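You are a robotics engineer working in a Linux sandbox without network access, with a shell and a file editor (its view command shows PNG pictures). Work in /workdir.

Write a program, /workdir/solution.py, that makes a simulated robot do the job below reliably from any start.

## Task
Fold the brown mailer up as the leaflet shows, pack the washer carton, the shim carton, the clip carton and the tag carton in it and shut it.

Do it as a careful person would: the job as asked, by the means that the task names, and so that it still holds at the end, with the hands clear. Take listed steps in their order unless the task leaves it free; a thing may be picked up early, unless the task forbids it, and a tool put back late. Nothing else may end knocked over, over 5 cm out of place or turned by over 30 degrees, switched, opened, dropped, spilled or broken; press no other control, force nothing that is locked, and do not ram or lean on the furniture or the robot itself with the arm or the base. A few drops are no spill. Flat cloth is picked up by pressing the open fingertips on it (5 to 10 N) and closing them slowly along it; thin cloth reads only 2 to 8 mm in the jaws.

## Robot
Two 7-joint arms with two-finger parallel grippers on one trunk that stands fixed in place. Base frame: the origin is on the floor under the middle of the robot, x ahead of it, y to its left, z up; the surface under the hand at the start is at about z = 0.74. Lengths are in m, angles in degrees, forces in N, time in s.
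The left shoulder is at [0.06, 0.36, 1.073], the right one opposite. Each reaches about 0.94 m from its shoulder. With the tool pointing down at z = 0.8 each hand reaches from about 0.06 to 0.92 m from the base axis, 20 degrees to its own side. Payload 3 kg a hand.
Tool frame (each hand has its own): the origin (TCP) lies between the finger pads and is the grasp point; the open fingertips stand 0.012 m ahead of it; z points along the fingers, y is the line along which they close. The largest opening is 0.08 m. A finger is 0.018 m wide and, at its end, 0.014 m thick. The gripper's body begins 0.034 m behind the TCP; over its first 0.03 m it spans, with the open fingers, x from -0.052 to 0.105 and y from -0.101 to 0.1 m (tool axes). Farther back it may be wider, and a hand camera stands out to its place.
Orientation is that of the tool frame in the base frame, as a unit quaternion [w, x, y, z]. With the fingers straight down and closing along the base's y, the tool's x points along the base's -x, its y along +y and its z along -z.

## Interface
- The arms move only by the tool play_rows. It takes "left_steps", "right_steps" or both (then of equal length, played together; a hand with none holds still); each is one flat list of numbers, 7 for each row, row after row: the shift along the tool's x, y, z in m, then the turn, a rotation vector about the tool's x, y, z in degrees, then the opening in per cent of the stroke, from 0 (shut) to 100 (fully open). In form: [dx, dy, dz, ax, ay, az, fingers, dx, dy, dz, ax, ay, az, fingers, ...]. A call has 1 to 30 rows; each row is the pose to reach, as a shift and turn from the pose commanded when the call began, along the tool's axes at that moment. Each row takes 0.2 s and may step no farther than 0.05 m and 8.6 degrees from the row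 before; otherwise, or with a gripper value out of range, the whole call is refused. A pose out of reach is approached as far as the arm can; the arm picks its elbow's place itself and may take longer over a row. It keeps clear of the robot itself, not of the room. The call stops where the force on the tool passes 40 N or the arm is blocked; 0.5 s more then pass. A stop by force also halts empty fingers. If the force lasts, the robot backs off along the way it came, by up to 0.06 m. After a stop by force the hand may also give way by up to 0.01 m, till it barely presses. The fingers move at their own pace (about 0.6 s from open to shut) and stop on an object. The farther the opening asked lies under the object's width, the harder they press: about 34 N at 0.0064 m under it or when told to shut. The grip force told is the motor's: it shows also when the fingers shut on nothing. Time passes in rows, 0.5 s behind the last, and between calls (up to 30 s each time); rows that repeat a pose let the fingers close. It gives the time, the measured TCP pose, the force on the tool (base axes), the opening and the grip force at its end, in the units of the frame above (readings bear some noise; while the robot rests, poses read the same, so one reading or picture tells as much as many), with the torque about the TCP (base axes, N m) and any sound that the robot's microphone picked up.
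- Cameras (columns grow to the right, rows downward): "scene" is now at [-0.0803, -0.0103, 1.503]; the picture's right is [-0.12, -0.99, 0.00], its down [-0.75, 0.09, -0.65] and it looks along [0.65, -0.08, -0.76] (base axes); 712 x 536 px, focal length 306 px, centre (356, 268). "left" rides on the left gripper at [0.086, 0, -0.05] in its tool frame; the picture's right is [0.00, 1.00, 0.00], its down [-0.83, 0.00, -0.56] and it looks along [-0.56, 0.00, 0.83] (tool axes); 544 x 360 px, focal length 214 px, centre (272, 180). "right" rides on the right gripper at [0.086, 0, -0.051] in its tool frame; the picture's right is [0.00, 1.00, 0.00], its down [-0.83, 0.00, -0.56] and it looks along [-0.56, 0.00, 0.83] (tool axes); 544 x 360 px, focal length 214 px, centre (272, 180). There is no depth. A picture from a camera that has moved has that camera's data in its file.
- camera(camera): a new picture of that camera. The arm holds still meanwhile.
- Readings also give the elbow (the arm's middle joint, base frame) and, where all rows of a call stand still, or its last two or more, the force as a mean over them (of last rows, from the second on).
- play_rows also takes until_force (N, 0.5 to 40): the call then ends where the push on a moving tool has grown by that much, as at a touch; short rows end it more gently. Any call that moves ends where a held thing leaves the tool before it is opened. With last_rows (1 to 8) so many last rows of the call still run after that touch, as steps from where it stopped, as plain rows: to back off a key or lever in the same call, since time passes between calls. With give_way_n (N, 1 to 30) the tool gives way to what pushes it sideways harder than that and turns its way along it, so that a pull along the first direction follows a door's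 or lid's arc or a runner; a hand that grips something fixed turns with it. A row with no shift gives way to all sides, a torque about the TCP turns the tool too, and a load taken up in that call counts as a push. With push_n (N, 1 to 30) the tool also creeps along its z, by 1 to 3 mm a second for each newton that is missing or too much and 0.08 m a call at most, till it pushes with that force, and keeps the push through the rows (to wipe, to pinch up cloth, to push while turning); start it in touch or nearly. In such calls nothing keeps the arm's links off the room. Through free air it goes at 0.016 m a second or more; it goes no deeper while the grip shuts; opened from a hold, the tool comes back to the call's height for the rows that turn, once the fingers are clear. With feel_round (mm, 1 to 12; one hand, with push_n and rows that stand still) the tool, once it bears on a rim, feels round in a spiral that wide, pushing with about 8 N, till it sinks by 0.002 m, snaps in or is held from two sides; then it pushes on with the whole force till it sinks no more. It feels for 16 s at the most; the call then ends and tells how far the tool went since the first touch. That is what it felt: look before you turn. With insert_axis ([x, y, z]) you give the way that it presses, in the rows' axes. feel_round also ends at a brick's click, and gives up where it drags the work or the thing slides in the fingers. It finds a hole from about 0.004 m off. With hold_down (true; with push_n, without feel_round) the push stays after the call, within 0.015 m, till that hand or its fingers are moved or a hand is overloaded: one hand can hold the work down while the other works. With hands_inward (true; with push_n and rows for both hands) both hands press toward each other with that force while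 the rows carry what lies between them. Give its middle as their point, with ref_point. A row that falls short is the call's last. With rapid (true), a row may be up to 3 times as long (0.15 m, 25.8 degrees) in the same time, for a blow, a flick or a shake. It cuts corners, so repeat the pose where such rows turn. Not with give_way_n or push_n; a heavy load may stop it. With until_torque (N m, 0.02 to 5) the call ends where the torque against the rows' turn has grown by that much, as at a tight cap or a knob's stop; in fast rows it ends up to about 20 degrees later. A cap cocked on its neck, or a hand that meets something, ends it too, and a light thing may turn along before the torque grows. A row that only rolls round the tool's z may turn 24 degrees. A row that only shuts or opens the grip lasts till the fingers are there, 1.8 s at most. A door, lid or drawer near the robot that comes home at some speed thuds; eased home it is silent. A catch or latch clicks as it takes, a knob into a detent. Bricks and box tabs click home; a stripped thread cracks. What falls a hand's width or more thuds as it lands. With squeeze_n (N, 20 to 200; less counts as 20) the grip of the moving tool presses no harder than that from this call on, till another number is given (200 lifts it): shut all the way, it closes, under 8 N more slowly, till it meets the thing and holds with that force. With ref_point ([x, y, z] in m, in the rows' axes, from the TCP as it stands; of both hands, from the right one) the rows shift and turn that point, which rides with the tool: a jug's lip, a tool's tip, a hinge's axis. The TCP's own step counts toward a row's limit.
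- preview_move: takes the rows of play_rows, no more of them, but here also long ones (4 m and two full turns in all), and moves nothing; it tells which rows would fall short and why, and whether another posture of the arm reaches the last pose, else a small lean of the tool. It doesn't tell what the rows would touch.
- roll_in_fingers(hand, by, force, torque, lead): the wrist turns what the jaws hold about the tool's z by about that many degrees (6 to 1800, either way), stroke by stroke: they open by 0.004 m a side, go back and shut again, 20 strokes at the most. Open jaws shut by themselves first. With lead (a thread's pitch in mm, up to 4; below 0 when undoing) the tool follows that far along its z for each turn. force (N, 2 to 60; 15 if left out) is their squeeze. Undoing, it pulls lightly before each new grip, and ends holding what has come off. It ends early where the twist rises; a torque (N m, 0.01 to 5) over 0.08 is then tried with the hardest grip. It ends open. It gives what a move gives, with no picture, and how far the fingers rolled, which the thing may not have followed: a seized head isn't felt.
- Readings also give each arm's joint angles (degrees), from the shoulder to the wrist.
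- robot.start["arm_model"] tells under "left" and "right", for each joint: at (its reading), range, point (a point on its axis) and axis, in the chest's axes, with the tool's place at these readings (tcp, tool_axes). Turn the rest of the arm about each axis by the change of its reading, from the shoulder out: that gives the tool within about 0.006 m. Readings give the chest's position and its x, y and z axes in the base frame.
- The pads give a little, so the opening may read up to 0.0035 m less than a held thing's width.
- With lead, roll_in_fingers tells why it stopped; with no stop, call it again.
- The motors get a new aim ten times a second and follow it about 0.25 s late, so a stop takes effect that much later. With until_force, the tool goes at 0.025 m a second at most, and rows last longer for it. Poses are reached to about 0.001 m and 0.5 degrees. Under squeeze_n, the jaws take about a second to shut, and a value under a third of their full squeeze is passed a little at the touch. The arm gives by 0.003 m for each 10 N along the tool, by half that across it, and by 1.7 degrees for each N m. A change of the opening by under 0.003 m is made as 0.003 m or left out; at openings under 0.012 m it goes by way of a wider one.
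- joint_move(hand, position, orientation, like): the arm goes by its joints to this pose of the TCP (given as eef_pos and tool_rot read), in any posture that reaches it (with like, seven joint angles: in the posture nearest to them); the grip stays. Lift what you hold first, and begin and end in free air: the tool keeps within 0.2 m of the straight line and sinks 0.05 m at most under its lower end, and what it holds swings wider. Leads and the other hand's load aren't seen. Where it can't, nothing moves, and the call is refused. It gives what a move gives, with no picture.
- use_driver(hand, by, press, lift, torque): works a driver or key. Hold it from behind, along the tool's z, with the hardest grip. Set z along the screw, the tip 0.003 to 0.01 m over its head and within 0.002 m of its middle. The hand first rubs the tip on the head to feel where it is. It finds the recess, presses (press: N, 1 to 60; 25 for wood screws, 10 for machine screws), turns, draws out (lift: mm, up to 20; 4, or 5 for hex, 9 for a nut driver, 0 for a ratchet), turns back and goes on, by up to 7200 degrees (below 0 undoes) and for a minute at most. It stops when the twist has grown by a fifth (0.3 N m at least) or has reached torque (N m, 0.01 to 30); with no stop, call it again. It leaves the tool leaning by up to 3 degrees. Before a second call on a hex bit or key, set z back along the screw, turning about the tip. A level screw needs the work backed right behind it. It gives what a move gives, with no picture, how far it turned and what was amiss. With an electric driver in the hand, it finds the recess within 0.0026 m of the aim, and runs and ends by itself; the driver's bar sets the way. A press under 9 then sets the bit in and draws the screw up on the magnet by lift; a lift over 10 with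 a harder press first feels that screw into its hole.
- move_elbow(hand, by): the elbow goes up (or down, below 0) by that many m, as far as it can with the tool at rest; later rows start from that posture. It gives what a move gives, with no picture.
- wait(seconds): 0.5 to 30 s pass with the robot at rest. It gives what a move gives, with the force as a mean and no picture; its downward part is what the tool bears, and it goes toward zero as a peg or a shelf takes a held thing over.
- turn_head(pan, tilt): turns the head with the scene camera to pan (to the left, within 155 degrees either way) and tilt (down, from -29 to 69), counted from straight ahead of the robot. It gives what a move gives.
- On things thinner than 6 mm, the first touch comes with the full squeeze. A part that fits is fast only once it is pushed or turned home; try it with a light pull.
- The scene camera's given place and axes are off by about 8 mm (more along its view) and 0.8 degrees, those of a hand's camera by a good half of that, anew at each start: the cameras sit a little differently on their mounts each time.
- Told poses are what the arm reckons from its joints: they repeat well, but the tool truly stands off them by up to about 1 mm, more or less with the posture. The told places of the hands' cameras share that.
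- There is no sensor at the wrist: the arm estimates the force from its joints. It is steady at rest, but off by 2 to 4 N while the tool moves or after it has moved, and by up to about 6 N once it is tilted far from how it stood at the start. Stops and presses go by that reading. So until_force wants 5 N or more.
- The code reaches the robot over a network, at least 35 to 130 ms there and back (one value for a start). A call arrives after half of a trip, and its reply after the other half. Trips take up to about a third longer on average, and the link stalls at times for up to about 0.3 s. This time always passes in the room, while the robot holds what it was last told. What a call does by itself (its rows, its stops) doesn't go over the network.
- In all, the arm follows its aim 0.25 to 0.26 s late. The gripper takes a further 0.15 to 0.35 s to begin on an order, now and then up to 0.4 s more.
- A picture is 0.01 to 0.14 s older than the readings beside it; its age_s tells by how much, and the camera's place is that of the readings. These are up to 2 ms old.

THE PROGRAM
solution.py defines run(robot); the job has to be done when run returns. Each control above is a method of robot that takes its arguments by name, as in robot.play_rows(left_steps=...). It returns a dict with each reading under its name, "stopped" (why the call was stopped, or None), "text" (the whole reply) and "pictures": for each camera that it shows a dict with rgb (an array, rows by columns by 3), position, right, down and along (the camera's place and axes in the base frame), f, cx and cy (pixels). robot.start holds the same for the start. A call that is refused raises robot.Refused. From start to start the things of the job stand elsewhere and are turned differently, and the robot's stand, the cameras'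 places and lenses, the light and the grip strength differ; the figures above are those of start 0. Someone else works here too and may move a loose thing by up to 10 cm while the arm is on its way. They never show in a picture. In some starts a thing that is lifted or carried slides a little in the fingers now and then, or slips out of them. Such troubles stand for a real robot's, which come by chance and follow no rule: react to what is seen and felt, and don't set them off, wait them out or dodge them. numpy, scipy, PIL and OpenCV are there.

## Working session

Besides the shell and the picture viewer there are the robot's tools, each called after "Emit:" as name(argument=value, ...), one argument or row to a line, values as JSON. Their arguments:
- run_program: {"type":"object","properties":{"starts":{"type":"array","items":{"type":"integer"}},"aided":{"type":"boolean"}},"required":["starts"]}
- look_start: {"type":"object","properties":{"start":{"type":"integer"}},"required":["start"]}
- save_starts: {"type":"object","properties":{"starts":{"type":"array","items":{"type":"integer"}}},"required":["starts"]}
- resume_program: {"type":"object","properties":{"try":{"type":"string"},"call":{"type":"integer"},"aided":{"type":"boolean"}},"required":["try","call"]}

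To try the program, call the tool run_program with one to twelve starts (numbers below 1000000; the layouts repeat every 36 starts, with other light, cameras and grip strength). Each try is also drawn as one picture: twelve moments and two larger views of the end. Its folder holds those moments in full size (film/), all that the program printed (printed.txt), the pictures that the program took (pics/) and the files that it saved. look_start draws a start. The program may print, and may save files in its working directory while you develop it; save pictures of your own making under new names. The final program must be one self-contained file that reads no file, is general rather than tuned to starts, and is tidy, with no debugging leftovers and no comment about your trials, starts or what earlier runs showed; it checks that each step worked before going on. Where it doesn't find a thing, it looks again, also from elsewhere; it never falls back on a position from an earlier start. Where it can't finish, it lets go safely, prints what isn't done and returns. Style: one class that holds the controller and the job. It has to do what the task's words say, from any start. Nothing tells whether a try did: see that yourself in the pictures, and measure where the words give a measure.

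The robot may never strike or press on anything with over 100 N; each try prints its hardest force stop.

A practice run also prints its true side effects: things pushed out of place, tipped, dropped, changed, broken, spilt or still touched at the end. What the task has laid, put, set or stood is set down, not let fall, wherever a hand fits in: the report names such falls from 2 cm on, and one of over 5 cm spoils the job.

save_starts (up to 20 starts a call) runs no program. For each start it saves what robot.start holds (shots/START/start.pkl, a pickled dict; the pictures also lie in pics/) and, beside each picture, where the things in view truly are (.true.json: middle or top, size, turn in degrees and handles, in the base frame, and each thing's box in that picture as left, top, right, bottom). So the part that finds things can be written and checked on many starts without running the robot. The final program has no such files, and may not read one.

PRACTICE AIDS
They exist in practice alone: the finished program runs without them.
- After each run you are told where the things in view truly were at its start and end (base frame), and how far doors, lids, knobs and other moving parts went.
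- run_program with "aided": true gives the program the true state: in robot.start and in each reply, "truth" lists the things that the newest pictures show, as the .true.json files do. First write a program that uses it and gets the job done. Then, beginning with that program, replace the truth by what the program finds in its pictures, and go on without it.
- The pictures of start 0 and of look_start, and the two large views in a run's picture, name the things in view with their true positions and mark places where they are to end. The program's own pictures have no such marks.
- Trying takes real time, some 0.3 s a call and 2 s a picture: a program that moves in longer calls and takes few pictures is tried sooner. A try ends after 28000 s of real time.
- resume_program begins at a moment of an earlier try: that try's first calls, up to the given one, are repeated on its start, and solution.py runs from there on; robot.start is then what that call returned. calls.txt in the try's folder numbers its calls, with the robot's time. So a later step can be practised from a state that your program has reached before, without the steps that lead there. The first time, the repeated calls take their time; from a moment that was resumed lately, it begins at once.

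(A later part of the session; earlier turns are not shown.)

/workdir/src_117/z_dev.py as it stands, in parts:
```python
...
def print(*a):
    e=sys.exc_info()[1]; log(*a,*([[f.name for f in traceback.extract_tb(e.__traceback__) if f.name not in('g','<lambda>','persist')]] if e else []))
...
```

View /workdir/m1.png

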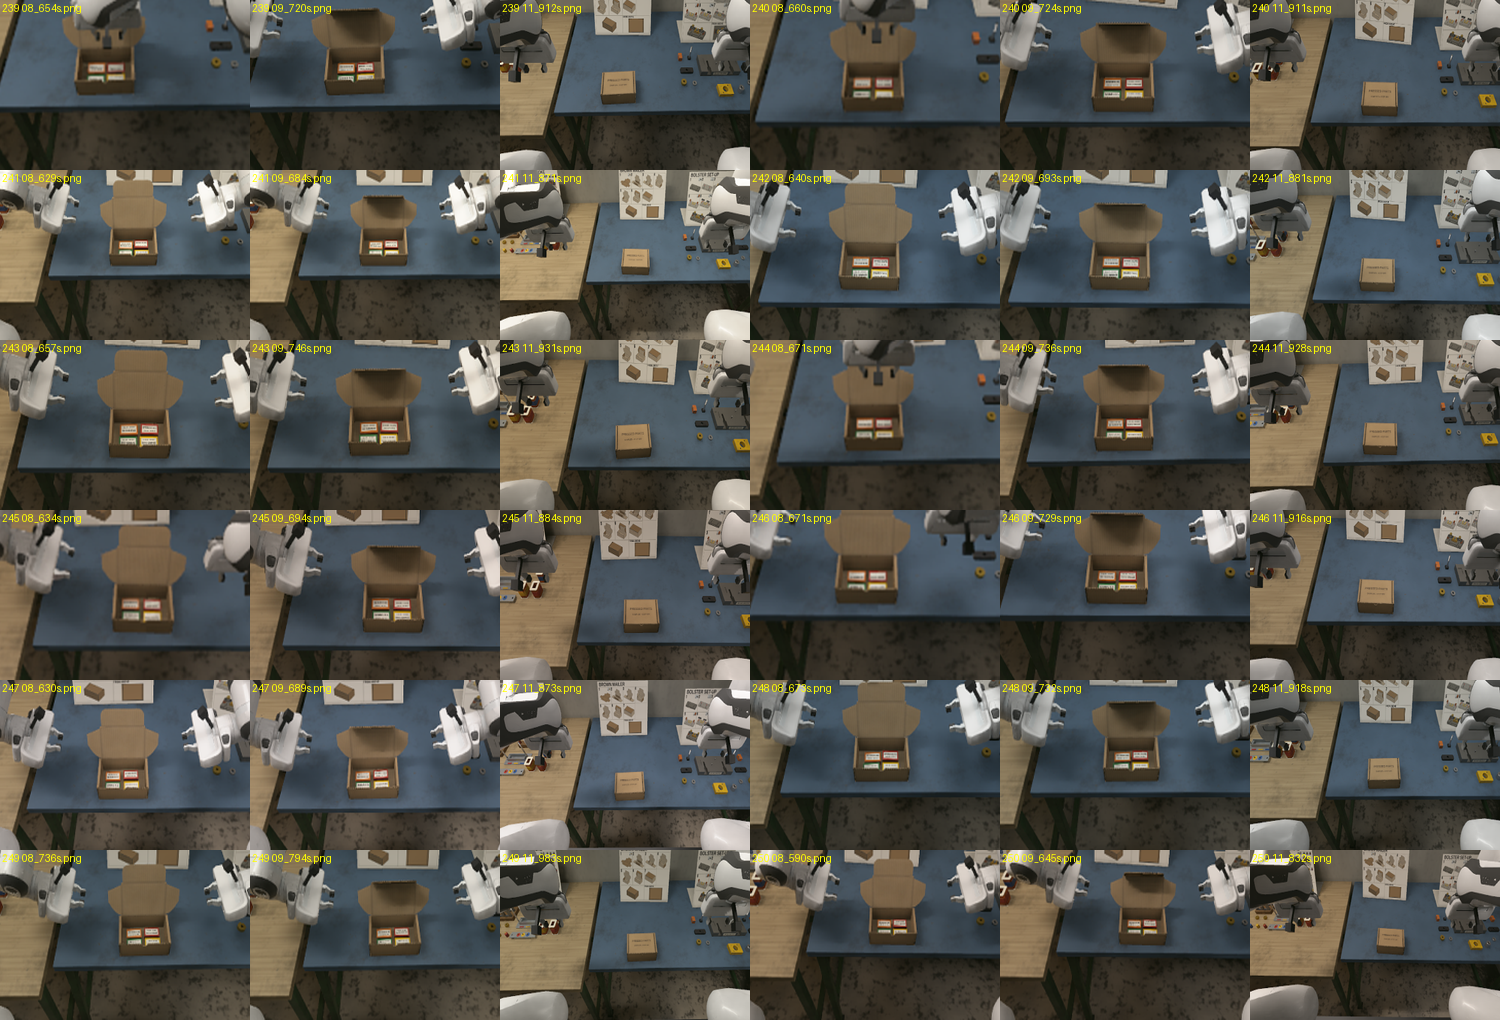

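```bash
cd /workdir && ls runs | grep '^118' ; ls runs/118_start246; for d in runs/118_start*; do echo "== $d $(wc -l < $d/calls.txt)"; cat $d/printed.txt; done; head -40 runs/118_start246/calls.txt
```

```text
118_start239
118_start240
118_start241
118_start242
118_start243
118_start244
118_start245
118_start246
118_start247
118_start248
118_start249
118_start250
calls.txt
film
film.png
pics
printed.txt
solution.py
== runs/118_start239 472
The mailer is packed and shut.
== runs/118_start240 489
The mailer is packed and shut.
== runs/118_start241 468
The mailer is packed and shut.
== runs/118_start242 471
The mailer is packed and shut.
== runs/118_start243 506
The mailer is packed and shut.
== runs/118_start244 486
The mailer is packed and shut.
== runs/118_start245 456
The mailer is packed and shut.
== runs/118_start246 504
Setback: stopped in row 4 (left hand): the force on the tool passed its limit at 40 N (the readings are from after the stop); the commanded pose is now the measured one
The mailer is packed and shut.
== runs/118_start247 475
The mailer is packed and shut.
== runs/118_start248 493
The mailer is packed and shut.
== runs/118_start249 510
The mailer is packed and shut.
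== runs/118_start250 442
The mailer is packed and shut.
1 1.6 s joint_move
2 3.6 s joint_move
3 4.7 s turn_head
4 4.7 s camera
5 7.2 s play_rows
6 9.9 s joint_move
7 10.0 s camera
8 13.9 s joint_move
9 13.9 s camera
10 17.0 s joint_move
11 17.0 s camera
12 17.8 s play_rows
13 20.5 s joint_move
14 23.0 s joint_move
15 23.0 s camera
16 26.2 s joint_move
17 26.3 s camera
18 29.2 s joint_move
19 29.3 s camera
20 30.1 s play_rows
21 33.6 s joint_move
22 37.1 s joint_move
23 40.3 s joint_move
24 41.8 s play_rows
25 41.9 s camera
26 42.0 s camera
27 44.3 s play_rows
28 47.6 s play_rows
29 48.4 s play_rows
30 51.8 s play_rows
31 52.5 s play_rows
32 53.5 s play_rows
33 55.7 s play_rows
34 61.2 s play_rows
35 62.4 s play_rows
36 64.0 s play_rows
37 64.0 s camera
38 64.1 s camera
39 65.2 s play_rows
40 67.5 s joint_move
```

```bash
cd /workdir && grep -n "def \|^class " solution.py | sed -n 1,200p; echo; sed -n '/def carry/,/def check_/p' solution.py | head -220
```

```text
69:class Setback(Exception):
73:class Blocked(Setback):
77:def unit(vector):
81:def cos_sin(angle):
85:def ray(angle):
90:def turn(axis, angle):
94:def wrap(angle, period=360.0):
98:def frame(z, x):
105:def inward(side, tilt):
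111:def span(side, points):
116:def shifted(pose, by=TCP, gap=None):
120:def on_lid(lean, u, along, inside=0.0):
125:def part(name, side):
129:def die_line():
131:    def whole(*half):
169:def lineage(name):
174:def placings(fold):
184:def rim_points(name, pitch=5.0):
197:def first_card(eye, points, placed, skip=None):
211:def contour(name, eye, placed):
222:def silhouette(eye, fold, panels):
231:def visible_contour(eye, placed, panels):
241:def project(view, points):
246:def cast(view, pixels, height):
252:def sample(image, pixels):
259:def remounted(view, error):
264:def cuboid(carton):
270:def coloured(tones, name, strength=1.0):
277:def blue(tones):
281:def pale(tones):
286:def blob_hulls(own, label):
295:def fit_cuboid(view, hull, start):
297:    def placed(values):
300:    def mismatch(values):
311:def coloured_border(view, carton, labelled):
324:def fit_border(view, tinge, carton, labelled):
341:def trace_carton(name, view, carton):
348:def painted(shapes, margin=0.0):
357:def widened(cells, ahead, aside):
362:def outlines(fold, origin, yaw):
367:def shadow(view, points):
372:class MailerJob:
373:    def __init__(self, robot):
390:    def measured(self, side):
397:    def force(self, side):
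400:    def call(self, control, **arguments):
409:    def wait(self, seconds):
412:    def adopt(self, sides):
417:    def rows(self, ways, step, twist):
435:    def move(self, ways, step=30, twist=8, dwell=0, carrying=False, **options):
466:    def jaws(self, side, gap, **options):
471:    def swing(self, side, pose, posture):
480:    def check_pinch(self, side, what, least=1.2, most=8.0):
485:    def withdraw(self, side):
492:    def lift_clear(self, side, height=235.0):
502:    def rest(self, *sides):
515:    def axes(self):
518:    def local(self, point):
521:    def world(self, uvw):
524:    def at(self, uvw, z, x, gap, point=TIP):
531:    def look(self, camera):
534:    def view_of(self, camera, picture):
544:    def across(self, view, points, out, offsets):
551:    def outline_edges(self, view, reach, panels):
567:    def fit_mailer(self, views, panels=tuple(PANELS), reaches=(14, 7, 3, 2), calibrate=False):
576:        def seen(values):
580:        def misses(values):
596:    def locate(self, views):
612:    def confirm_place(self, views, within):
619:    def inspect(self, side):
625:    def size_up(self, *sides):
633:    def edge_evidence(self, views, fold, panels):
644:    def read_folds(self, views, choices):
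653:    def peek(self, side, eye, z, x, posture):
659:    def match_mailer(self, view):
679:    def find_mailer(self):
691:    def balance(self, view):
698:    def blue_cells(self, view, spots=MAP):
701:    def front_edge(self, view, near, within):
709:    def survey(self):
728:    def map_table(self, views):
742:        def crowding(y):
748:    def spot_carton(self, name, view):
769:    def note_carton(self, name, view):
776:    def search_carton(self, name):
797:    def corner_grip(self, side, back, clear, height):
801:    def gliding_height(self, side):
809:    def slide_blank(self, origin, yaw):
813:        def both(clear, heights):
841:    def front_grip(self, angle, lift=0.0, gap=0.0, hold=None):
847:    def front_fork(self, angle, slant, depth, gap, over):
853:    def fork_front(self):
870:    def hold_front(self, side):
884:    def let_go_front(self):
892:    def reseat_front(self):
904:    def turn_front(self, end):
909:    def carry_to(self, x):
916:    def wing_grip(self, floor, back, lid, gap, u=112.0):
922:    def raise_back(self):
927:        def tipped(pose, angle):
931:        def beside_wing(u):
950:    def crease_back(self, depth=160):
973:    def flank(self, side, u, v, w, gap):
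977:    def fold_ear(self, side, end):
979:        def pose(u, inner, gap, w=40):
997:    def raise_side(self, side):
999:        def hook(u, v, w):
1002:        def arc(angle):
1015:    def rolling_grip(self, side, u, w, tilt, gap):
1020:    def roll_side(self, side):
1033:    def lock_side(self, side):
1037:        def astride(w, gap, tilt=0.0, out=0.0):
1068:    def hand_for(self, name):
1076:    def cluttered(self, name):
1081:    def carton_pose(self, carton, grip, height, gap):
1088:    def carton_grip(self, name, across, offset):
1098:    def under_hand(self, name, grip, length, width):
1104:    def grip_risk(self, name, grip):
1110:    def far(self, name):
1113:    def parking_place(self, name, barred, unwanted):
1124:    def travel(self, side, pose):
1132:    def make_room(self, side, pose):
1140:        def in_the_way(origin, yaw, margin):
1145:        def track(*places):
1157:    def pick_up(self, name, grip, depth):
1182:    def release(self, side, gap):
1186:    def holds(self, grip):
1189:    def carry(self, name, grip, way, end):
1215:    def park(self, name, barred, unwanted):
1236:    def clear_away(self, barred, unwanted):
1246:    def stow(self, name, grip, u, v):
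1256:        def over(u, v, w, tilt=0.0):
1271:    def boxed(self, name):
1274:    def lies_inside(self, name):
1291:    def lean(self):
1295:    def wall_grip(self, side, gap, w=30.0, out=0.0):
1298:    def hold_wall(self, side):
1306:    def leave_wall(self, side):
1315:    def slide_box(self, place):
1325:    def fold_tuck(self, side):
1329:        def pose(angle, gap, out=0.0):
1346:    def fold_wing(self, side):
1351:        def pose(u, front, gap):
1363:    def clamp(self, side):
1365:        def pose(u, w):
1378:    def stand_lid(self, side):
1380:        def pose(lean, back=0.0, up=0.0):
1390:    def shut_lid(self, side):
1394:        def pose(lean, slant, along, out=0.0, back=0.0):
1398:        def fork(lean, slant, tuck, **clearance):
1422:    def is_shut(self):
1434:    def bring_blank(self):
1451:    def front_wall(self):
1466:    def back_wall(self):
1477:    def present(self, side):
1487:    def ears(self, side):
1496:    def side_wall(self, side):
1512:    def free_box(self):
1519:    def stand_back(self):
1524:    def packing(self, name):
1541:    def centred_box(self):
1550:    def tuck_flap(self):
1558:    def wings(self):
1568:    def closing(self):
1581:    def recover(self):
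1596:    def persist(self, stage):
1611:    def stages(self):
1626:    def work(self, stages):
1637:def run(robot):

    def carry_to(self, x):
        """Slides the mailer by its held front wall to this distance from the robot."""
        self.origin, self.yaw = np.array([x, self.bench, TABLE]), -90.0
        self.move({self.hold[0]: self.front_grip(self.fold["front"])}, step=15, twist=5, dwell=1)

    # ------------------------------------------------------------------ back wall

    def wing_grip(self, floor, back, lid, gap, u=112.0):
        """The right hand at the flat right wing; the angles are those of the panels to the table."""
        spot = np.array([u, -FLOOR, SKIN]) + 2 * FLOOR * ray(floor) + WALL * ray(back) + 42 * ray(lid)
        c, s = cos_sin(20)
        return self.at(spot, -c * X - s * ray(lid), ray(lid), gap, TCP)

    def raise_back(self):
        """Tips the blank over the table's edge to get hold of a wing, and lifts the back wall by it."""
        overhang, tilt = 45.0, 32.0
        back, lid = self.fold["back"], self.fold["back"] + self.fold["lid"]

        def tipped(pose, angle):
            c, s = cos_sin(angle)
            return shifted(pose, self.axes @ np.array([0, overhang * (1 - c), -overhang * s]))

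        def beside_wing(u):
            return tipped(self.wing_grip(tilt, tilt + back, tilt + lid, 64, u), tilt)

        self.carry_to(self.edge + FLOOR - overhang)
        self.locate([self.look("right")])
        self.swing(RIGHT, shifted(beside_wing(215), 86 * Z), "flap")
        self.move({LEFT: [tipped(self.front_grip(80), angle) for angle in (10, 20, tilt)], RIGHT: beside_wing(190)},
                  dwell=1)
        self.move({RIGHT: beside_wing(112)}, step=20)
        self.jaws(RIGHT, 0)
        self.check_pinch(RIGHT, "lid wing")
        self.fold["back"] = 60.0
        stages = [np.maximum(stage, stage[0] + np.array([0, back, lid]))
                  for stage in ((15, 40, 40), (0, 60, 60), (0, 90, 85), (0, 110, 85), (0, 128, 85))]
        self.move({LEFT: [tipped(self.front_grip(76), stage[0]) for stage in stages],
                   RIGHT: [tipped(self.wing_grip(*stage, 0), stage[0]) for stage in stages]},
                  step=8, twist=4)
        self.fold["front"] = 76

    def crease_back(self, depth=160):
        """Presses the back wall far over by the held wing, so that it springs back to upright."""
        self.move({LEFT: self.front_grip(66), RIGHT: self.wing_grip(0, 136, 85, 0)}, step=4, twist=4)
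        self.fold["front"] = 66
        asked = 136.0
        for _ in range(40):
            _, v, w = self.local(self.measured(RIGHT).p) - 42 * ray(85)
            if np.degrees(np.arctan2(w - SKIN, v - FLOOR)) >= depth:
                break
            push = self.force(RIGHT)[2]
            if push < 24:
                asked = min(depth + 10, asked + (3 if push < 16 else 1.5))
            self.move({RIGHT: self.wing_grip(0, asked, 85, 0)}, step=2, dwell=2)
        self.wait(6)
        self.move({RIGHT: [self.wing_grip(0, *angles, 0) for angles in ((135, 88), (115, 100), (104, 106))]},
                  step=10, twist=4, dwell=15)
        self.move({RIGHT: self.wing_grip(0, 93, 80, 0)}, step=10, twist=4, dwell=1)
        self.jaws(RIGHT, 48)
        self.move({RIGHT: self.wing_grip(0, 93, 80, 48, u=220)}, step=20)
        self.fold.update({"back": 89.0, "lid": -18.0, "back ear+": -35.0, "back ear-": -35.0})

    # ------------------------------------------------------------------ ears and side walls

    def flank(self, side, u, v, w, gap):
        """A hand reaching in from one side, nearly level, its jaws closing along v."""
        return self.at((side * u, v, w), inward(side, 72), Z, gap)

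    def fold_ear(self, side, end):
        """Sweeps an ear in and squeezes it against its wall; end is +1 at the back, -1 in front."""
        def pose(u, inner, gap, w=40):
            return self.flank(side, u, end * (inner + gap / 2), w, gap)

        behind = 119 if end > 0 else 99
        self.move({side: [pose(180, behind, 50, 80), pose(165, behind, 50), pose(126, behind, 50)]})
        sweep = []
        for angle in (-30, 0, 25, 45, 60, 75, 90):
            c, s = cos_sin(angle)
            inner = FLOOR - 42 * s + SKIN * c + 14
            gap = 50 if angle < 50 else max(62 - inner + (90 - angle) / 3, 20)
            sweep.append(pose(95 + 42 * c + SKIN * s + 2 * (angle > 0), inner, gap))
        self.move({side: sweep}, step=10)
        self.move({side: [pose(97, 31, 37), pose(70, 31, 37)]}, step=8, dwell=1)
        self.move({side: pose(70, 44, 17)}, step=3, dwell=3)
        self.wait(5)
        self.move({side: [pose(70, 31, 32), pose(125, 31, 32), pose(170, 31, 32, 70)]}, step=12)
        self.fold[part("back ear" if end > 0 else "front ear", side)] = 90.0

    def raise_side(self, side):
        """Lifts the mailer a little, hooks a finger under the side panel and bends it upright."""
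        def hook(u, v, w):
            return self.at((side * u, v, w), inward(side, 50), Z, 60, np.array([9, 0, 12]))

        def arc(angle):
            c, s = cos_sin(angle)
            return hook(98 + 115 * c, -81 + angle / 6, 115 * s)

        self.move({-side: self.front_grip(90, lift=30), side: hook(255, -81, 60)}, step=20)
        self.move({side: [hook(245, -81, 17), hook(213, -81, 17)]}, step=15)
        self.check_pinch(-side, "front wall")
        self.move({-side: [self.front_grip(90, lift) for lift in (20, 0, 0)],
                   side: [arc(angle) for angle in (15, 25, 35)]}, step=10)
        self.move({side: [arc(angle) for angle in (45, 55, 65, 75, 82, 88)]}, step=12, dwell=8)
        self.move({side: [arc(75), arc(60), hook(230, -67, 110)]})
        self.fold[part("side", side)] = 50.0

    def rolling_grip(self, side, u, w, tilt, gap):
        """A hand astride the side wall, given by the tip of its inner finger."""
        c, s = cos_sin(tilt)
        return self.at((side * (u + gap / 2 * c), 0, w - gap / 2 * s), inward(side, tilt), -Y, gap)

    def roll_side(self, side):
        """Pushes the side panel upright and rolls its lining over the ears."""
        if self.fold[part("lining", side)]:
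            ways = [([(235, 150, 20, 55), (140, 140, 50, 80), (125, 89, 50, 80)], 25),
                    ([(89, 96, 50, 80), (69, 106, 50, 80), (50, 110, 50, 80), (49, 70, 20, 55)], 10)]
        else:
            ways = [([(235, 150, 20, 55), (235, 110, 20, 55), (215, 75, 20, 55)], 30),
                    ([(112 + 112 * c, 112 * s, 20, 55) for c, s in map(cos_sin, (45, 60, 75, 90))], 15),
                    ([(u, w, 20, 55) for u, w in ((92, 108), (72, 98), (57, 84), (49, 70))], 12)]
        for way, step in ways:
            self.move({side: [self.rolling_grip(side, *stage) for stage in way]}, step=step)
        self.fold.update({part(name, side): 90.0 for name in ("side", "rim", "lining")})

    def lock_side(self, side):
        """Folds the lining down and works its tabs into the floor's slots. Tells whether both clicked."""
        middle = 94.5

        def astride(w, gap, tilt=0.0, out=0.0):
            return self.at((side * (middle + out), 0, w), inward(side, tilt), -Y, gap)

        way = ((49, 70, 20, 55), (55, 52, 10, 46), (62, 38, 3, 39), (64, 24, 0, 37))
        self.move({side: [self.rolling_grip(side, *stage) for stage in way]}, step=6)
        for _ in range(3):
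            # Jaws that lean outward lift the lining as they shut, so that its tabs do not wedge on the floor.
            self.move({side: astride(25, 30, -10, -6.5)}, step=4, twist=4, dwell=3)
            unloaded = self.force(-side)
            self.move({side: astride(25, 0, -10, 1)}, step=2, dwell=5)
            self.move({side: astride(25, 0)}, twist=3, dwell=2)
            # Jaws that are off the wall's middle push the box sideways against the holding hand.
            middle -= np.clip((self.force(-side) - unloaded) @ self.axes @ (side * X) / 2.5, -4, 4)
            if self.measured(side).gap < 11:
                break
        for w in (18, 17, 18.5, 16, 17.5, 15):
            # Under the palm's press, shutting and opening the jaws sweeps the tabs over their slots.
            self.move({side: astride(25, 14)}, step=3, dwell=3)
            self.move({side: astride(w, 14)}, step=2, dwell=2)
            self.move({side: astride(w, 0)}, dwell=5)
            self.move({side: astride(w - 2, 13)}, dwell=5)
            if self.sounds.count("click") >= 2:
                self.move({side: astride(12, 13)}, step=2, dwell=8)
                break
        self.move({side: astride(25, 13)}, step=3)
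        self.jaws(side, 25)
        self.move({side: [astride(110, 25), astride(140, 25, out=90)]})
        return self.sounds.count("click") >= 2

    # ------------------------------------------------------------------ cartons

    def hand_for(self, name):
        """The hand on the carton's side of the erected box if it reaches so far, else the nearer one."""
        spot = self.cartons[name].p
        side = RIGHT if self.local(spot)[0] > 0 else LEFT
        if self.locked and span(side, spot) < REACH - 60:
            return side
        return min(HAND, key=lambda side: span(side, spot))

    def cluttered(self, name):
        """The cells that something other than this carton and the flat blank stands on."""
        others = painted([cuboid(carton) for other, carton in self.cartons.items() if other != name])
        return others | (~self.free & (MAP[..., 0] > self.edge + 12) & (MAP[..., 1] < self.left - 12))

    def carton_pose(self, carton, grip, height, gap):
        """The hand over a carton, its fingertips at this height above the table."""
        along = turn(Z, carton.yaw + grip.heading) @ X
        c, s = cos_sin(grip.tilt)
        R = frame(-c * Z - s * along, along)
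        return Pose(carton.p + grip.offset * along + height * Z - R @ TIP, R, gap)

    def carton_grip(self, name, across, offset):
        """A grip with the carton's long (0) or short (1) measure between the jaws, leaning if it is far."""
        carton, side = self.cartons[name], self.hand_for(name)
        home = unit((SHOULDER * (1, -side, 0) - carton.p) * (1, 1, 0))
        heading = min((90 * (1 - across) + extra for extra in (0, 180)),
                      key=lambda angle: abs(wrap(carton.yaw + angle - 180)))
        along = turn(Z, carton.yaw + heading) @ X
        lack = max(0.0, span(side, carton.p + offset * along) - REACH)
        return Grip(side, heading, offset, min(lack / 3.0 / max(along @ home, 0.1), 90), carton.size[across])

    def under_hand(self, name, grip, length, width):
        """How many cluttered cells lie within these distances of the TCP, along the tool's x and y."""
        pose = self.carton_pose(self.cartons[name], grip, 0, 0)
        corners = [pose.p + pose.R @ (a * length, b * width, 0) for a in (-1, 1) for b in (-1, 1)]
        return np.sum(painted([corners]) & self.cluttered(name))

    def grip_risk(self, name, grip):
        """How much the fingers, and less so the hand's body, would stand over other things."""
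        zones = ((12, grip.width / 2 + 25, 10), (14, grip.width / 2 + 32, 1), (30, 105, 0.1))
        return (sum(weight * self.under_hand(name, grip, length, width) for length, width, weight in zones)
                + abs(grip.offset) / 5 + (grip.width > 40) + grip.tilt / 5 + 30 * max(0, grip.tilt - 28))

    def far(self, name):
        return span(self.hand_for(name), self.cartons[name].p) > REACH - 5

    def parking_place(self, name, barred, unwanted):
        """The nearest free place outside the barred cells and, if it can be, outside the unwanted."""
        carton, side = self.cartons[name], self.hand_for(name)
        cost = np.linalg.norm(MAP - carton.p, axis=2) + 1000 * widened(unwanted, 32, 20)
        cost += 2000 * widened(self.cluttered(name), 60, 48) + 3 * np.maximum(span(side, MAP) - REACH + 100, 0)
        cost[widened(barred | self.cluttered(name) | ~self.free, 36, 24)] = np.inf
        cost[(side * (self.bench - MAP[..., 1]) < 0) | (span(side, MAP) > REACH - 15)] = np.inf
        if np.isinf(cost.min()):
            raise Setback(f"there is no room to set the {name} carton aside")
        return MAP[np.unravel_index(cost.argmin(), cost.shape)].copy()

    def travel(self, side, pose):
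        """Takes an empty hand, fingers down, to a pose: over the cartons and round the open lid."""
        if self.locked and self.local(self.goal[side].p)[1] > FLOOR and np.linalg.norm(self.goal[side].p - pose.p) > 60:
            self.rest(side)
        self.lift_clear(side)
```

```bash
cd /workdir && python3 - <<'E'
import glob,re
for d in sorted(glob.glob('runs/118_start*')):
    L=[l.split() for l in open(d+'/calls.txt')]
    t=[float(l[1]) for l in L]; n=[l[3] for l in L]
    dt=[t[0]]+[b-a for a,b in zip(t,t[1:])]
    s=''
    print('==',d,len(L), 'cams',n.count('camera'), 'joint',n.count('joint_move'))
    # sequences of play_rows after a camera
    i=0
    while i<len(L):
        if n[i]=='camera':
            j=i+1; seq=[]
            while j<len(L) and n[j]=='play_rows':
                seq.append(dt[j]); j+=1
            if 7<=len(seq)<=11 and (t[i]<230 or 480<t[i]<760):
                print('   ',i+1,round(t[i]),'/'.join(f'{x:.1f}' for x in seq))
            i=j
        else: i+=1
E
```

```text
== runs/118_start239 472 cams 71 joint 74
    24 42 1.1/1.6/3.3/3.4/1.6/1.8/2.0/1.3/1.4
    39 69 1.6/2.6/0.8/3.4/0.8/1.1/2.2/6.6/2.0/1.3/1.6
    58 100 1.2/1.6/3.2/1.8/1.6/1.8/2.3/1.2/1.4
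    71 123 1.2/1.6/3.0/1.6/1.6/1.8/2.0/1.2/0.9
    275 519 1.1/1.5/3.2/6.8/0.8/3.3/1.8/2.2/1.2/1.4
    294 555 1.4/1.4/3.4/5.9/3.2/1.8/2.3/1.2/1.4
    313 589 1.2/1.4/3.6/6.8/0.9/3.2/1.8/2.0/1.2/1.4
    332 626 1.2/1.4/3.2/6.7/1.4/3.2/1.8/2.2/1.2/1.4
== runs/118_start240 489 cams 79 joint 84
    24 37 1.1/1.6/2.6/2.0/1.5/1.8/1.9/1.2/1.4
    39 61 1.7/3.3/0.7/3.4/1.5/0.9/2.2/5.6/1.1/1.8
    57 91 1.1/1.6/2.4/3.1/1.6/1.8/2.1/1.2/0.7
    295 535 1.1/1.4/2.5/4.0/3.2/1.7/2.2/1.2/1.3
    314 566 1.1/1.4/2.5/6.3/3.2/1.7/2.2/1.2/1.3
    351 635 1.1/1.3/2.4/6.6/1.3/3.6/1.7/2.2/1.2/1.3
== runs/118_start241 468 cams 74 joint 76
    26 40 1.5/3.4/0.8/3.3/0.8/1.0/2.1/3.2/1.2/1.6
    44 67 1.2/1.6/2.6/1.5/1.6/1.8/1.9/1.2/1.4
    57 90 1.2/1.6/2.6/3.4/1.6/1.8/2.1/1.2/1.4
    70 113 1.1/1.6/2.6/2.1/1.6/1.8/1.9/1.2/0.9
    275 505 1.2/1.3/2.4/6.6/3.1/1.8/2.2/1.1/1.4
    294 539 1.1/1.3/2.6/6.6/1.5/3.2/1.8/2.1/1.2/1.4
    313 572 1.1/1.3/2.6/2.2/1.8/2.4/1.1/1.2
    332 598 1.2/1.3/2.6/6.2/3.1/1.8/2.2/1.1/1.4
== runs/118_start242 471 cams 74 joint 78
    24 38 1.1/1.6/2.6/1.9/1.6/1.8/2.1/1.2/1.4
    39 62 1.5/2.5/0.8/3.4/0.7/1.0/2.2/6.6/1.3/1.2/1.6
    58 92 1.1/1.6/2.7/1.8/1.6/1.8/2.1/1.2/1.4
    71 114 1.2/1.5/2.6/1.6/1.6/1.7/2.0/1.3
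    275 506 1.3/1.4/2.8/6.6/1.5/3.2/1.8/2.2/1.2/1.3
    295 542 1.1/1.4/2.5/3.7/1.8/2.4/1.1/1.2
    316 577 1.1/1.4/2.6/5.1/3.1/1.8/2.2/1.9/1.4
    334 607 1.2/1.4/2.7/6.6/1.2/3.2/1.7/2.2/1.2/1.4
== runs/118_start243 506 cams 81 joint 86
    24 38 1.1/1.6/2.7/3.0/1.5/1.8/2.1/1.9/1.5
    39 64 1.5/2.9/0.7/3.2/0.7/1.0/2.1/3.2/1.1/1.6
    57 89 1.3/1.5/2.6/1.2/1.5/1.8/1.9/1.2/1.4
    70 110 1.1/1.6/2.7/3.7/1.6/1.7/2.0/1.1/1.4
    82 130 1.1/1.5/2.8/2.3/1.6/1.8/1.9/1.2
    270 484 1.1/1.4/2.7/6.6/0.8/3.1/1.8/2.1/1.2/1.3
    308 551 1.1/1.3/2.8/6.5/1.8/3.2/1.7/2.0/1.1/1.4
    328 588 1.2/1.4/2.5/6.2/3.1/1.8/2.2/1.1/1.5
    346 622 1.2/2.1/2.5/6.6/1.4/3.1/1.8/2.1/1.3/1.3
== runs/118_start244 486 cams 78 joint 84
    26 42 1.6/3.5/0.8/2.6/0.8/1.0/2.3/3.2/1.3/1.6
    58 91 1.4/1.6/3.0/2.7/1.6/1.8/2.1/1.2/1.8
    71 115 1.2/1.6/2.6/2.1/1.6/1.8/2.0/1.3
    272 505 1.1/1.5/2.6/6.7/1.0/3.2/1.8/2.1/1.2/1.5
    291 540 1.2/1.5/2.8/6.6/0.9/3.2/1.8/2.1/1.2/1.4
    311 576 1.2/1.4/2.7/6.2/3.2/1.8/2.1/1.2/1.5
    348 645 1.3/1.4/2.7/6.6/2.1/3.2/1.8/2.3/1.2/1.4
== runs/118_start245 456 cams 71 joint 73
    24 39 1.2/1.7/3.0/2.2/1.7/1.8/2.1/1.3/1.4
    39 63 1.6/3.4/0.8/3.1/0.9/1.1/2.2/3.3/1.2/1.6
    57 90 1.2/1.6/2.8/3.1/1.6/1.9/2.4/1.3/0.9
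    263 497 1.2/1.4/3.1/6.6/1.4/3.3/1.9/2.0/1.3/1.4
    282 534 1.2/1.4/2.9/6.6/3.3/1.8/2.1/1.2/1.5
    301 570 1.2/1.4/3.1/6.6/1.6/3.2/1.9/2.1/1.2/1.5
    320 605 1.2/1.4/2.9/6.6/3.2/1.8/2.1/1.2/1.5
== runs/118_start246 504 cams 81 joint 82
    26 42 2.3/3.3/0.8/3.4/0.7/1.0/2.2/5.5/1.2/1.6
    44 72 1.1/1.6/2.7/1.7/1.8/2.1/1.3/2.3
    57 92 1.2/1.5/3.0/2.0/1.8/2.2/1.1/2.3
    70 112 1.9/1.6/2.9/1.2/1.6/1.7/2.2/1.2/1.4
    83 132 1.2/1.5/3.0/1.8/1.8/2.3/1.2/1.6
    96 152 1.1/1.5/2.8/1.4/1.5/1.8/2.0/1.1/0.8
    291 514 1.2/1.3/3.4/1.4/1.8/2.5/1.2/1.2
    310 540 1.2/1.3/3.2/6.7/3.1/1.8/2.0/1.1/1.4
    328 572 1.1/1.4/3.6/5.3/3.2/1.8/2.1/1.2/1.3
    347 605 1.2/1.3/3.2/6.6/0.8/3.2/1.7/2.2/1.2/1.3
    366 641 1.1/1.4/2.7/6.7/0.9/3.2/1.8/2.1/1.2/1.3
== runs/118_start247 475 cams 80 joint 82
    26 43 1.5/3.4/0.7/3.1/0.7/1.0/2.1/5.6/1.1/1.6
    55 84 1.0/1.6/2.2/1.3/1.6/1.7/2.2/1.9/0.7
    296 528 1.1/1.4/2.1/6.6/1.1/3.2/1.7/2.2/1.2/1.3
    315 562 1.1/1.4/2.1/6.6/1.8/3.2/1.8/2.0/1.3/1.5
== runs/118_start248 493 cams 79 joint 83
    26 43 1.5/3.0/0.7/2.8/0.8/1.0/2.2/6.5/0.8/1.2/1.6
    45 73 1.3/1.5/3.2/1.8/1.6/1.8/2.1/1.2/1.4
    57 92 1.2/1.5/3.0/2.8/1.6/1.7/2.2/1.2/1.4
    70 116 1.2/1.6/2.9/2.8/1.6/1.8/2.0/1.1
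    295 543 1.3/1.4/3.2/6.6/1.6/3.1/1.8/2.2/1.2/1.3
    315 579 1.2/1.4/3.1/6.4/3.2/1.8/1.9/1.2/1.4
    333 610 1.1/1.4/3.0/5.6/3.1/1.8/2.0/1.2/1.4
== runs/118_start249 510 cams 80 joint 85
    24 40 1.2/1.6/3.4/2.4/1.6/1.8/2.0/1.3/1.4
    37 64 1.2/1.6/3.0/3.2/1.6/1.8/2.2/1.2/1.5
    52 89 2.4/3.2/1.6/3.1/0.8/1.0/2.2/5.6/1.2/1.6
    70 120 1.1/1.6/3.0/1.4/1.7/1.8/2.2/1.3
    274 518 1.2/1.4/3.0/6.6/1.4/3.2/1.8/2.3/1.2/1.4
    293 554 1.4/1.4/3.2/6.6/2.0/3.2/1.8/2.2/1.4/1.4
    313 593 1.2/1.4/3.2/6.7/3.2/1.8/2.2/1.2/1.4
    350 666 1.1/1.4/3.0/6.7/1.6/3.5/1.8/2.3/1.1/1.5
== runs/118_start250 442 cams 69 joint 72
    24 40 1.1/1.6/2.7/1.9/1.6/1.7/2.0/1.1/1.4
    39 66 1.6/2.9/0.8/2.9/0.7/1.0/2.2/3.1/1.2/1.6
    57 92 1.1/1.6/2.5/2.8/1.5/1.8/2.2/1.1/1.4
    70 114 1.1/1.6/2.5/2.0/1.5/1.8/1.9/1.4
    267 491 1.1/1.4/3.0/5.5/3.5/1.7/2.2/1.2/1.3
    286 524 1.3/1.4/2.7/7.4/0.9/3.2/1.7/2.2/1.4/1.4
    305 558 1.1/1.4/2.5/6.6/0.7/3.2/1.8/2.1/1.2/1.4
```

```bash
cd /workdir && sed -n 400,480p solution.py; sed -n 1157,1290p solution.py; sed -n 1520,1639p solution.py
```

```text
    def call(self, control, **arguments):
        try:
            reply = getattr(self.robot, control)(**arguments)
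        except self.robot.Refused as refusal:
            raise Setback(f"{control} was refused: {refusal}") from None
        self.reading = {**self.reading, **reply}
        self.sounds += str(reply.get("heard") or "")
        return reply

    def wait(self, seconds):
        self.call("wait", seconds=seconds)

    def adopt(self, sides):
        """After a stop the robot counts its rows from where the hands stand."""
        for side in sides:
            self.goal[side] = shifted(self.measured(side), gap=self.goal[side].gap)

    def rows(self, ways, step, twist):
        """Cuts the hands' ways into rows that bring them to their way points together."""
        rows = []
        last = {side: self.goal[side] for side in ways}
        for i in range(max(map(len, ways.values()))):
            aim = {side: way[min(i, len(way) - 1)] for side, way in ways.items()}
            spin = {side: Rotation.from_matrix(last[side].R.T @ aim[side].R).as_rotvec(degrees=True)
                    for side in ways}
            need = max(max(np.linalg.norm(aim[side].p - last[side].p) / step,
                           np.linalg.norm(spin[side]) / twist) for side in ways)
            count = max(1, int(np.ceil(need - 1e-6)))
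            for share in np.arange(1, count + 1) / count:
                rows.append({side: Pose(last[side].p + share * (aim[side].p - last[side].p),
                                        last[side].R @ turn(spin[side], share), aim[side].gap)
                             for side in ways})
            last = aim
        return rows

    def move(self, ways, step=30, twist=8, dwell=0, carrying=False, **options):
        """Moves each hand through its poses. Tells whether a touch (until_force) ended the move."""
        ways = {side: way if isinstance(way, list) else [way] for side, way in ways.items()}
        rows = self.rows(ways, step, twist)
        rows += rows[-1:] * dwell
        while rows:
            batch, rows = rows[:30], rows[30:]
            steps = {}
            for side in ways:
                p, R, _ = self.goal[side]
                steps[HAND[side] + "_steps"] = [float(value) for row in batch for value in (
                    *R.T @ (row[side].p - p) / 1000,
                    *Rotation.from_matrix(R.T @ row[side].R).as_rotvec(degrees=True),
                    np.clip(100 * row[side].gap / STROKE, 0, 100))]
            reply = self.call("play_rows", **steps, **options)
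            self.goal.update(batch[-1])
            why = str(reply["stopped"] or "")
            short = [key for key in reply if "out of reach" in key]
            if not why and not short:
                continue
            self.adopt(HAND if "limit" in why else ways)
            if "held thing" in why and not carrying:
                at = next(int(key.split()[3]) for key in reply if key.startswith("stopped in row"))
                rest = batch[at - 1:] + rows
                rows = self.rows({side: [row[side] for row in rest] for side in ways}, 50, 8.5)
            elif "until_force" in options and why and "limit" not in why:
                return True
            else:
                raise Setback(why or f"{short[0]}: {reply[short[0]]}")
        return False

    def jaws(self, side, gap, **options):
        """Opens or shuts one hand where it stands and tells the opening reached."""
        self.move({side: shifted(self.goal[side], gap=gap)}, dwell=5, **options)
        return self.measured(side).gap

    def swing(self, side, pose, posture):
        """Takes a hand through free air to a pose, with the arm in the named posture."""
        x, y, z, w = Rotation.from_matrix(pose.R).as_quat()
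        reply = self.call("joint_move", hand=HAND[side], position=[float(c) for c in pose.p / 1000],
                          orientation=[float(c) for c in (w, x, y, z)], like=POSTURE[posture])
        self.adopt([side])
        if reply["stopped"]:
            raise Setback(str(reply["stopped"]))

    def check_pinch(self, side, what, least=1.2, most=8.0):
    def pick_up(self, name, grip, depth):
        """Grips a carton after a close look. Fails if it no longer lies as it was last seen."""
        side, carton, gap = grip.side, self.cartons[name], grip.width + 18
        if self.locked:
            self.make_room(side, self.carton_pose(carton, grip, 0, gap))
        self.rest(-side)
        self.travel(side, self.carton_pose(carton, grip, carton.size[2] + 65, gap))
        view = self.look(HAND[side])
        share, seen = trace_carton(name, view, carton)
        if share < 0.65:
            if not self.note_carton(name, view):
                self.search_carton(name)
            return False
        self.cartons[name] = seen
        if np.linalg.norm(seen.p - carton.p) > 14 or seen.size[2] != carton.size[2]:
            return False
        self.move({side: self.carton_pose(seen, grip, seen.size[2] + 8, gap)})
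        if self.move({side: self.carton_pose(seen, grip, seen.size[2] - depth, gap)}, step=5, until_force=9):
            self.move({side: shifted(self.goal[side], 75 * Z)})
        elif abs(self.jaws(side, 0, squeeze_n=20) - grip.width) < 4.5:
            return True
        else:
            self.release(side, gap)
        return False

    def release(self, side, gap):
        self.jaws(side, gap, squeeze_n=200)
        self.move({side: shifted(self.goal[side], 75 * Z)})

    def holds(self, grip):
        return abs(self.jaws(grip.side, 0) - grip.width) < 6

    def carry(self, name, grip, way, end):
        """Carries the held carton along a way, lowers it to its end and lets go.

        Tells whether it arrived or slipped out. After any other setback it is taken back first.
        """
        side = grip.side
        way = [self.goal[side], *way]
        try:
            self.move({side: way}, twist=7, carrying=True)
            self.move({side: end}, step=5, carrying=True, until_force=9)
            if self.measured(side).p[2] > end.p[2] + 7:
                raise Blocked(f"the {name} carton met something on its way down")
            return self.holds(grip)
        except Setback:
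            if not self.holds(grip):
                return False
            here = self.goal[side]
            passed = max(2, np.argmin([np.linalg.norm(pose.p - here.p) for pose in way]))
            self.move({side: [shifted(here, (way[passed].p[2] + 10 - here.p[2]) * Z), *way[passed - 1:0:-1]]},
                      twist=7, carrying=True)
            self.move({side: way[0]}, step=5, carrying=True, until_force=9)
            raise
        finally:
            self.cartons[name] = self.cartons[name]._replace(p=self.goal[side].p * (1, 1, 0) + TABLE * Z)
            self.release(side, grip.width + 6)

    def park(self, name, barred, unwanted):
        """Sets a carton down, square to the table, at a place where it is out of the way."""
        grip = min((self.carton_grip(name, *way) for way in ((1, 0), (1, 15), (1, -15), (0, 0))),
                   key=lambda option: self.grip_risk(name, option))
        if grip.tilt > 34:
            raise Setback(f"the {name} carton lies out of reach")
        place = self.parking_place(name, barred, unwanted)
        if not self.pick_up(name, grip, 12.5):
            return
        carton = self.cartons[name]
        low = carton.size[2] - 12.5
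        askew = wrap(carton.yaw + grip.heading - 180)
        if grip.heading % 180:
            askew -= 90 * np.sign(askew)
        parked = carton._replace(p=place, yaw=carton.yaw - askew)
        way = [self.carton_pose(spot, grip, low + 24, 0) for spot in (carton, parked)]
        if self.carry(name, grip, way, self.carton_pose(parked, grip, low + 0.5, 0)):
            self.cartons[name] = parked
        else:
            self.search_carton(name)

    def clear_away(self, barred, unwanted):
        """Parks the cartons that lie far off or on the barred cells, the farthest first."""
        for _ in range(14):
            astray = [name for name, carton in self.cartons.items()
                      if self.far(name) or np.any(painted([cuboid(carton)]) & barred)]
            if not astray:
                return
            self.park(max(astray, key=lambda name: self.cartons[name].p[0]), barred, unwanted)
        raise Setback("the cartons cannot be cleared out of the way")

    def stow(self, name, grip, u, v):
        """Takes a carton round the open lid and lays it in the box, then looks where it lies."""
        self.rest(-grip.side)
        self.confirm_place([self.look("scene")], 9)
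        if not self.pick_up(name, grip, 9):
            return
        carton, side = self.cartons[name], grip.side
        low = carton.size[2] - 9
        start = self.local(carton.p)

        def over(u, v, w, tilt=0.0):
            return self.at((u, v, w), inward(-np.sign(u), tilt), -Y, 0)

        wide, lifted = side * max(265, side * start[0]), self.carton_pose(carton, grip, low + 26, 0)
        way = [lifted, shifted(lifted, self.axes @ ((wide - start[0]) * X)), over(wide, start[1], low + 26),
               over(wide, min(start[1], 0), low + 26), over(side * 205, -5, low + 28),
               over(side * 160, -5, low + 78), over(u, v, low + 78, 5)]
        # The hand's body stays above the walls; its lean keeps the outer finger off the side wall.
        try:
            self.carry(name, grip, way, over(u, v, max(25.5, low + 6), 5))
        except Blocked:
            self.slot += 1
            raise
        self.search_carton(name)

    def boxed(self, name):
        return np.all(np.abs(self.local(self.cartons[name].p)[:2]) < (90, FLOOR))

    def lies_inside(self, name):
        """Whether a hand's camera, raised over the box, sees the carton's colour on the floor."""
        side = min(HAND, key=lambda side: np.linalg.norm(self.goal[side].p - self.origin))
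        self.rest(-side)
        self.travel(side, self.at((side * 20, 5, 150), -Z, -Y, 60))
        view = self.look(HAND[side])
        self.move({side: self.at((side * 270, -10, 170), -Z, -Y, 60)}, step=45)
        with suppress(Setback):
            self.locate([view])
        spots = self.world([[(u, v, 21) for u in np.arange(-88, 88, 1.0)] for v in np.arange(-56, 56, 1.0)])
        tones = sample(view.tones, project(view, spots))
        beside_label = cv2.dilate(pale(tones).astype(np.uint8), np.ones((9, 9), np.uint8)) > 0
        return np.sum(coloured(tones, name) & beside_label) > 120 or np.sum(coloured(tones, name, 1.7)) > 250

    # ------------------------------------------------------------------ flaps and lid

    @property
        self.free_box()
        self.rest()
        return True

    def packing(self, name):
        """Lays a carton in the box, where they lie in two rows of two."""
        u, v, offset = SLOTS[self.slot % len(SLOTS)]
        grip = self.carton_grip(name, 0, offset)
        if self.boxed(name):
            self.search_carton(name)
        elif self.far(name) or grip.tilt or self.under_hand(name, grip, 12, grip.width / 2 + 24) > 1:
            box = painted([self.world([(u, v, 0) for u in (-230, 230) for v in (-110, 500)])])
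            self.park(name, box, box)
        else:
            self.stow(name, grip, u, v)
        if not self.boxed(name):
            return False
        del self.cartons[name]
        self.slot += 1
        return True

    def centred_box(self):
        """Measures the box and, while it is open, brings it back if it has strayed. Gives the views."""
        views, place = self.free_box(), np.array([self.edge + 95, self.bench, TABLE])
        in_place = np.linalg.norm(self.origin - place) < 30 and abs(wrap(self.yaw + 90)) < 6
        if in_place or self.fold["lid"] > 20:
            return views
        self.slide_box(place)
        return self.free_box()

    def tuck_flap(self):
        if self.read_folds(self.centred_box(), {"tuck": range(-15, 120, 3)}) > 48:
            return True
        self.hold_wall(LEFT)
        self.fold_tuck(RIGHT)
        self.leave_wall(LEFT)
        return False

    def wings(self):
        views = self.centred_box()
        for side in (RIGHT, LEFT):
            if self.read_folds(views, {part("wing", side): range(-15, 125, 3)}) < 84:
                self.hold_wall(-side)
                self.fold_wing(side)
                self.leave_wall(-side)
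                return False
        return True

    def closing(self):
        self.centred_box()
        self.clamp(LEFT)
        if self.fold["lid"] < -3:
            self.stand_lid(RIGHT)
            self.read_folds([self.inspect(RIGHT)], {"lid": np.arange(-30, 40, 1.5)})
        self.shut_lid(RIGHT)
        self.move({LEFT: shifted(self.goal[LEFT], self.axes @ (-40, 0, 60))})
        self.free_box()
        return self.fold["lid"] > 84 and self.is_shut()

    # ------------------------------------------------------------------ the job

    def recover(self):
        """Gets the hands free after a setback and finds the mailer anew."""
        for side in HAND:
            if not self.hold or side != self.hold[0]:
                self.withdraw(side)
        if self.hold:
            with suppress(Setback):
                self.reseat_front()
                self.confirm_place([self.inspect(-self.hold[0])], 25)
                return
            self.let_go_front()
        self.find_mailer()
        if self.fold["front"] > 25:
            self.size_up()

    def persist(self, stage):
        """Repeats a stage till it is complete. Tells whether it got so far."""
        upset = False
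        for _ in range(9):
            try:
                if upset:
                    self.recover()
                upset = False
                if stage():
                    return True
            except Setback as setback:
                print("Setback:", setback)
                upset = True
        return False

    def stages(self):
        return [
            ("bringing the blank to the table's edge", self.bring_blank),
            ("folding up the front wall", self.front_wall),
            ("folding up the back wall", self.back_wall),
            ("folding in the right ears", partial(self.ears, RIGHT)),
            ("locking the right side wall", partial(self.side_wall, RIGHT)),
            ("folding in the left ears", partial(self.ears, LEFT)),
            ("locking the left side wall", partial(self.side_wall, LEFT)),
            ("letting go of the box", self.stand_back),
            *((f"packing the {name} carton", partial(self.packing, name)) for name in HUES),
            ("folding the tuck flap", self.tuck_flap),
            ("folding the lid's wings", self.wings),
            ("shutting the lid", self.closing)]

    def work(self, stages):
        while stages and self.persist(stages[0][1]):
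            del stages[0]
        for side in HAND:
            with suppress(Setback):
                if stages:
                    self.withdraw(side)
                self.rest(side)
        print("Not done: " + "; ".join(name for name, _ in stages) if stages else "The mailer is packed and shut.")


def run(robot):
    job = MailerJob(robot)
    job.work(job.stages())
```

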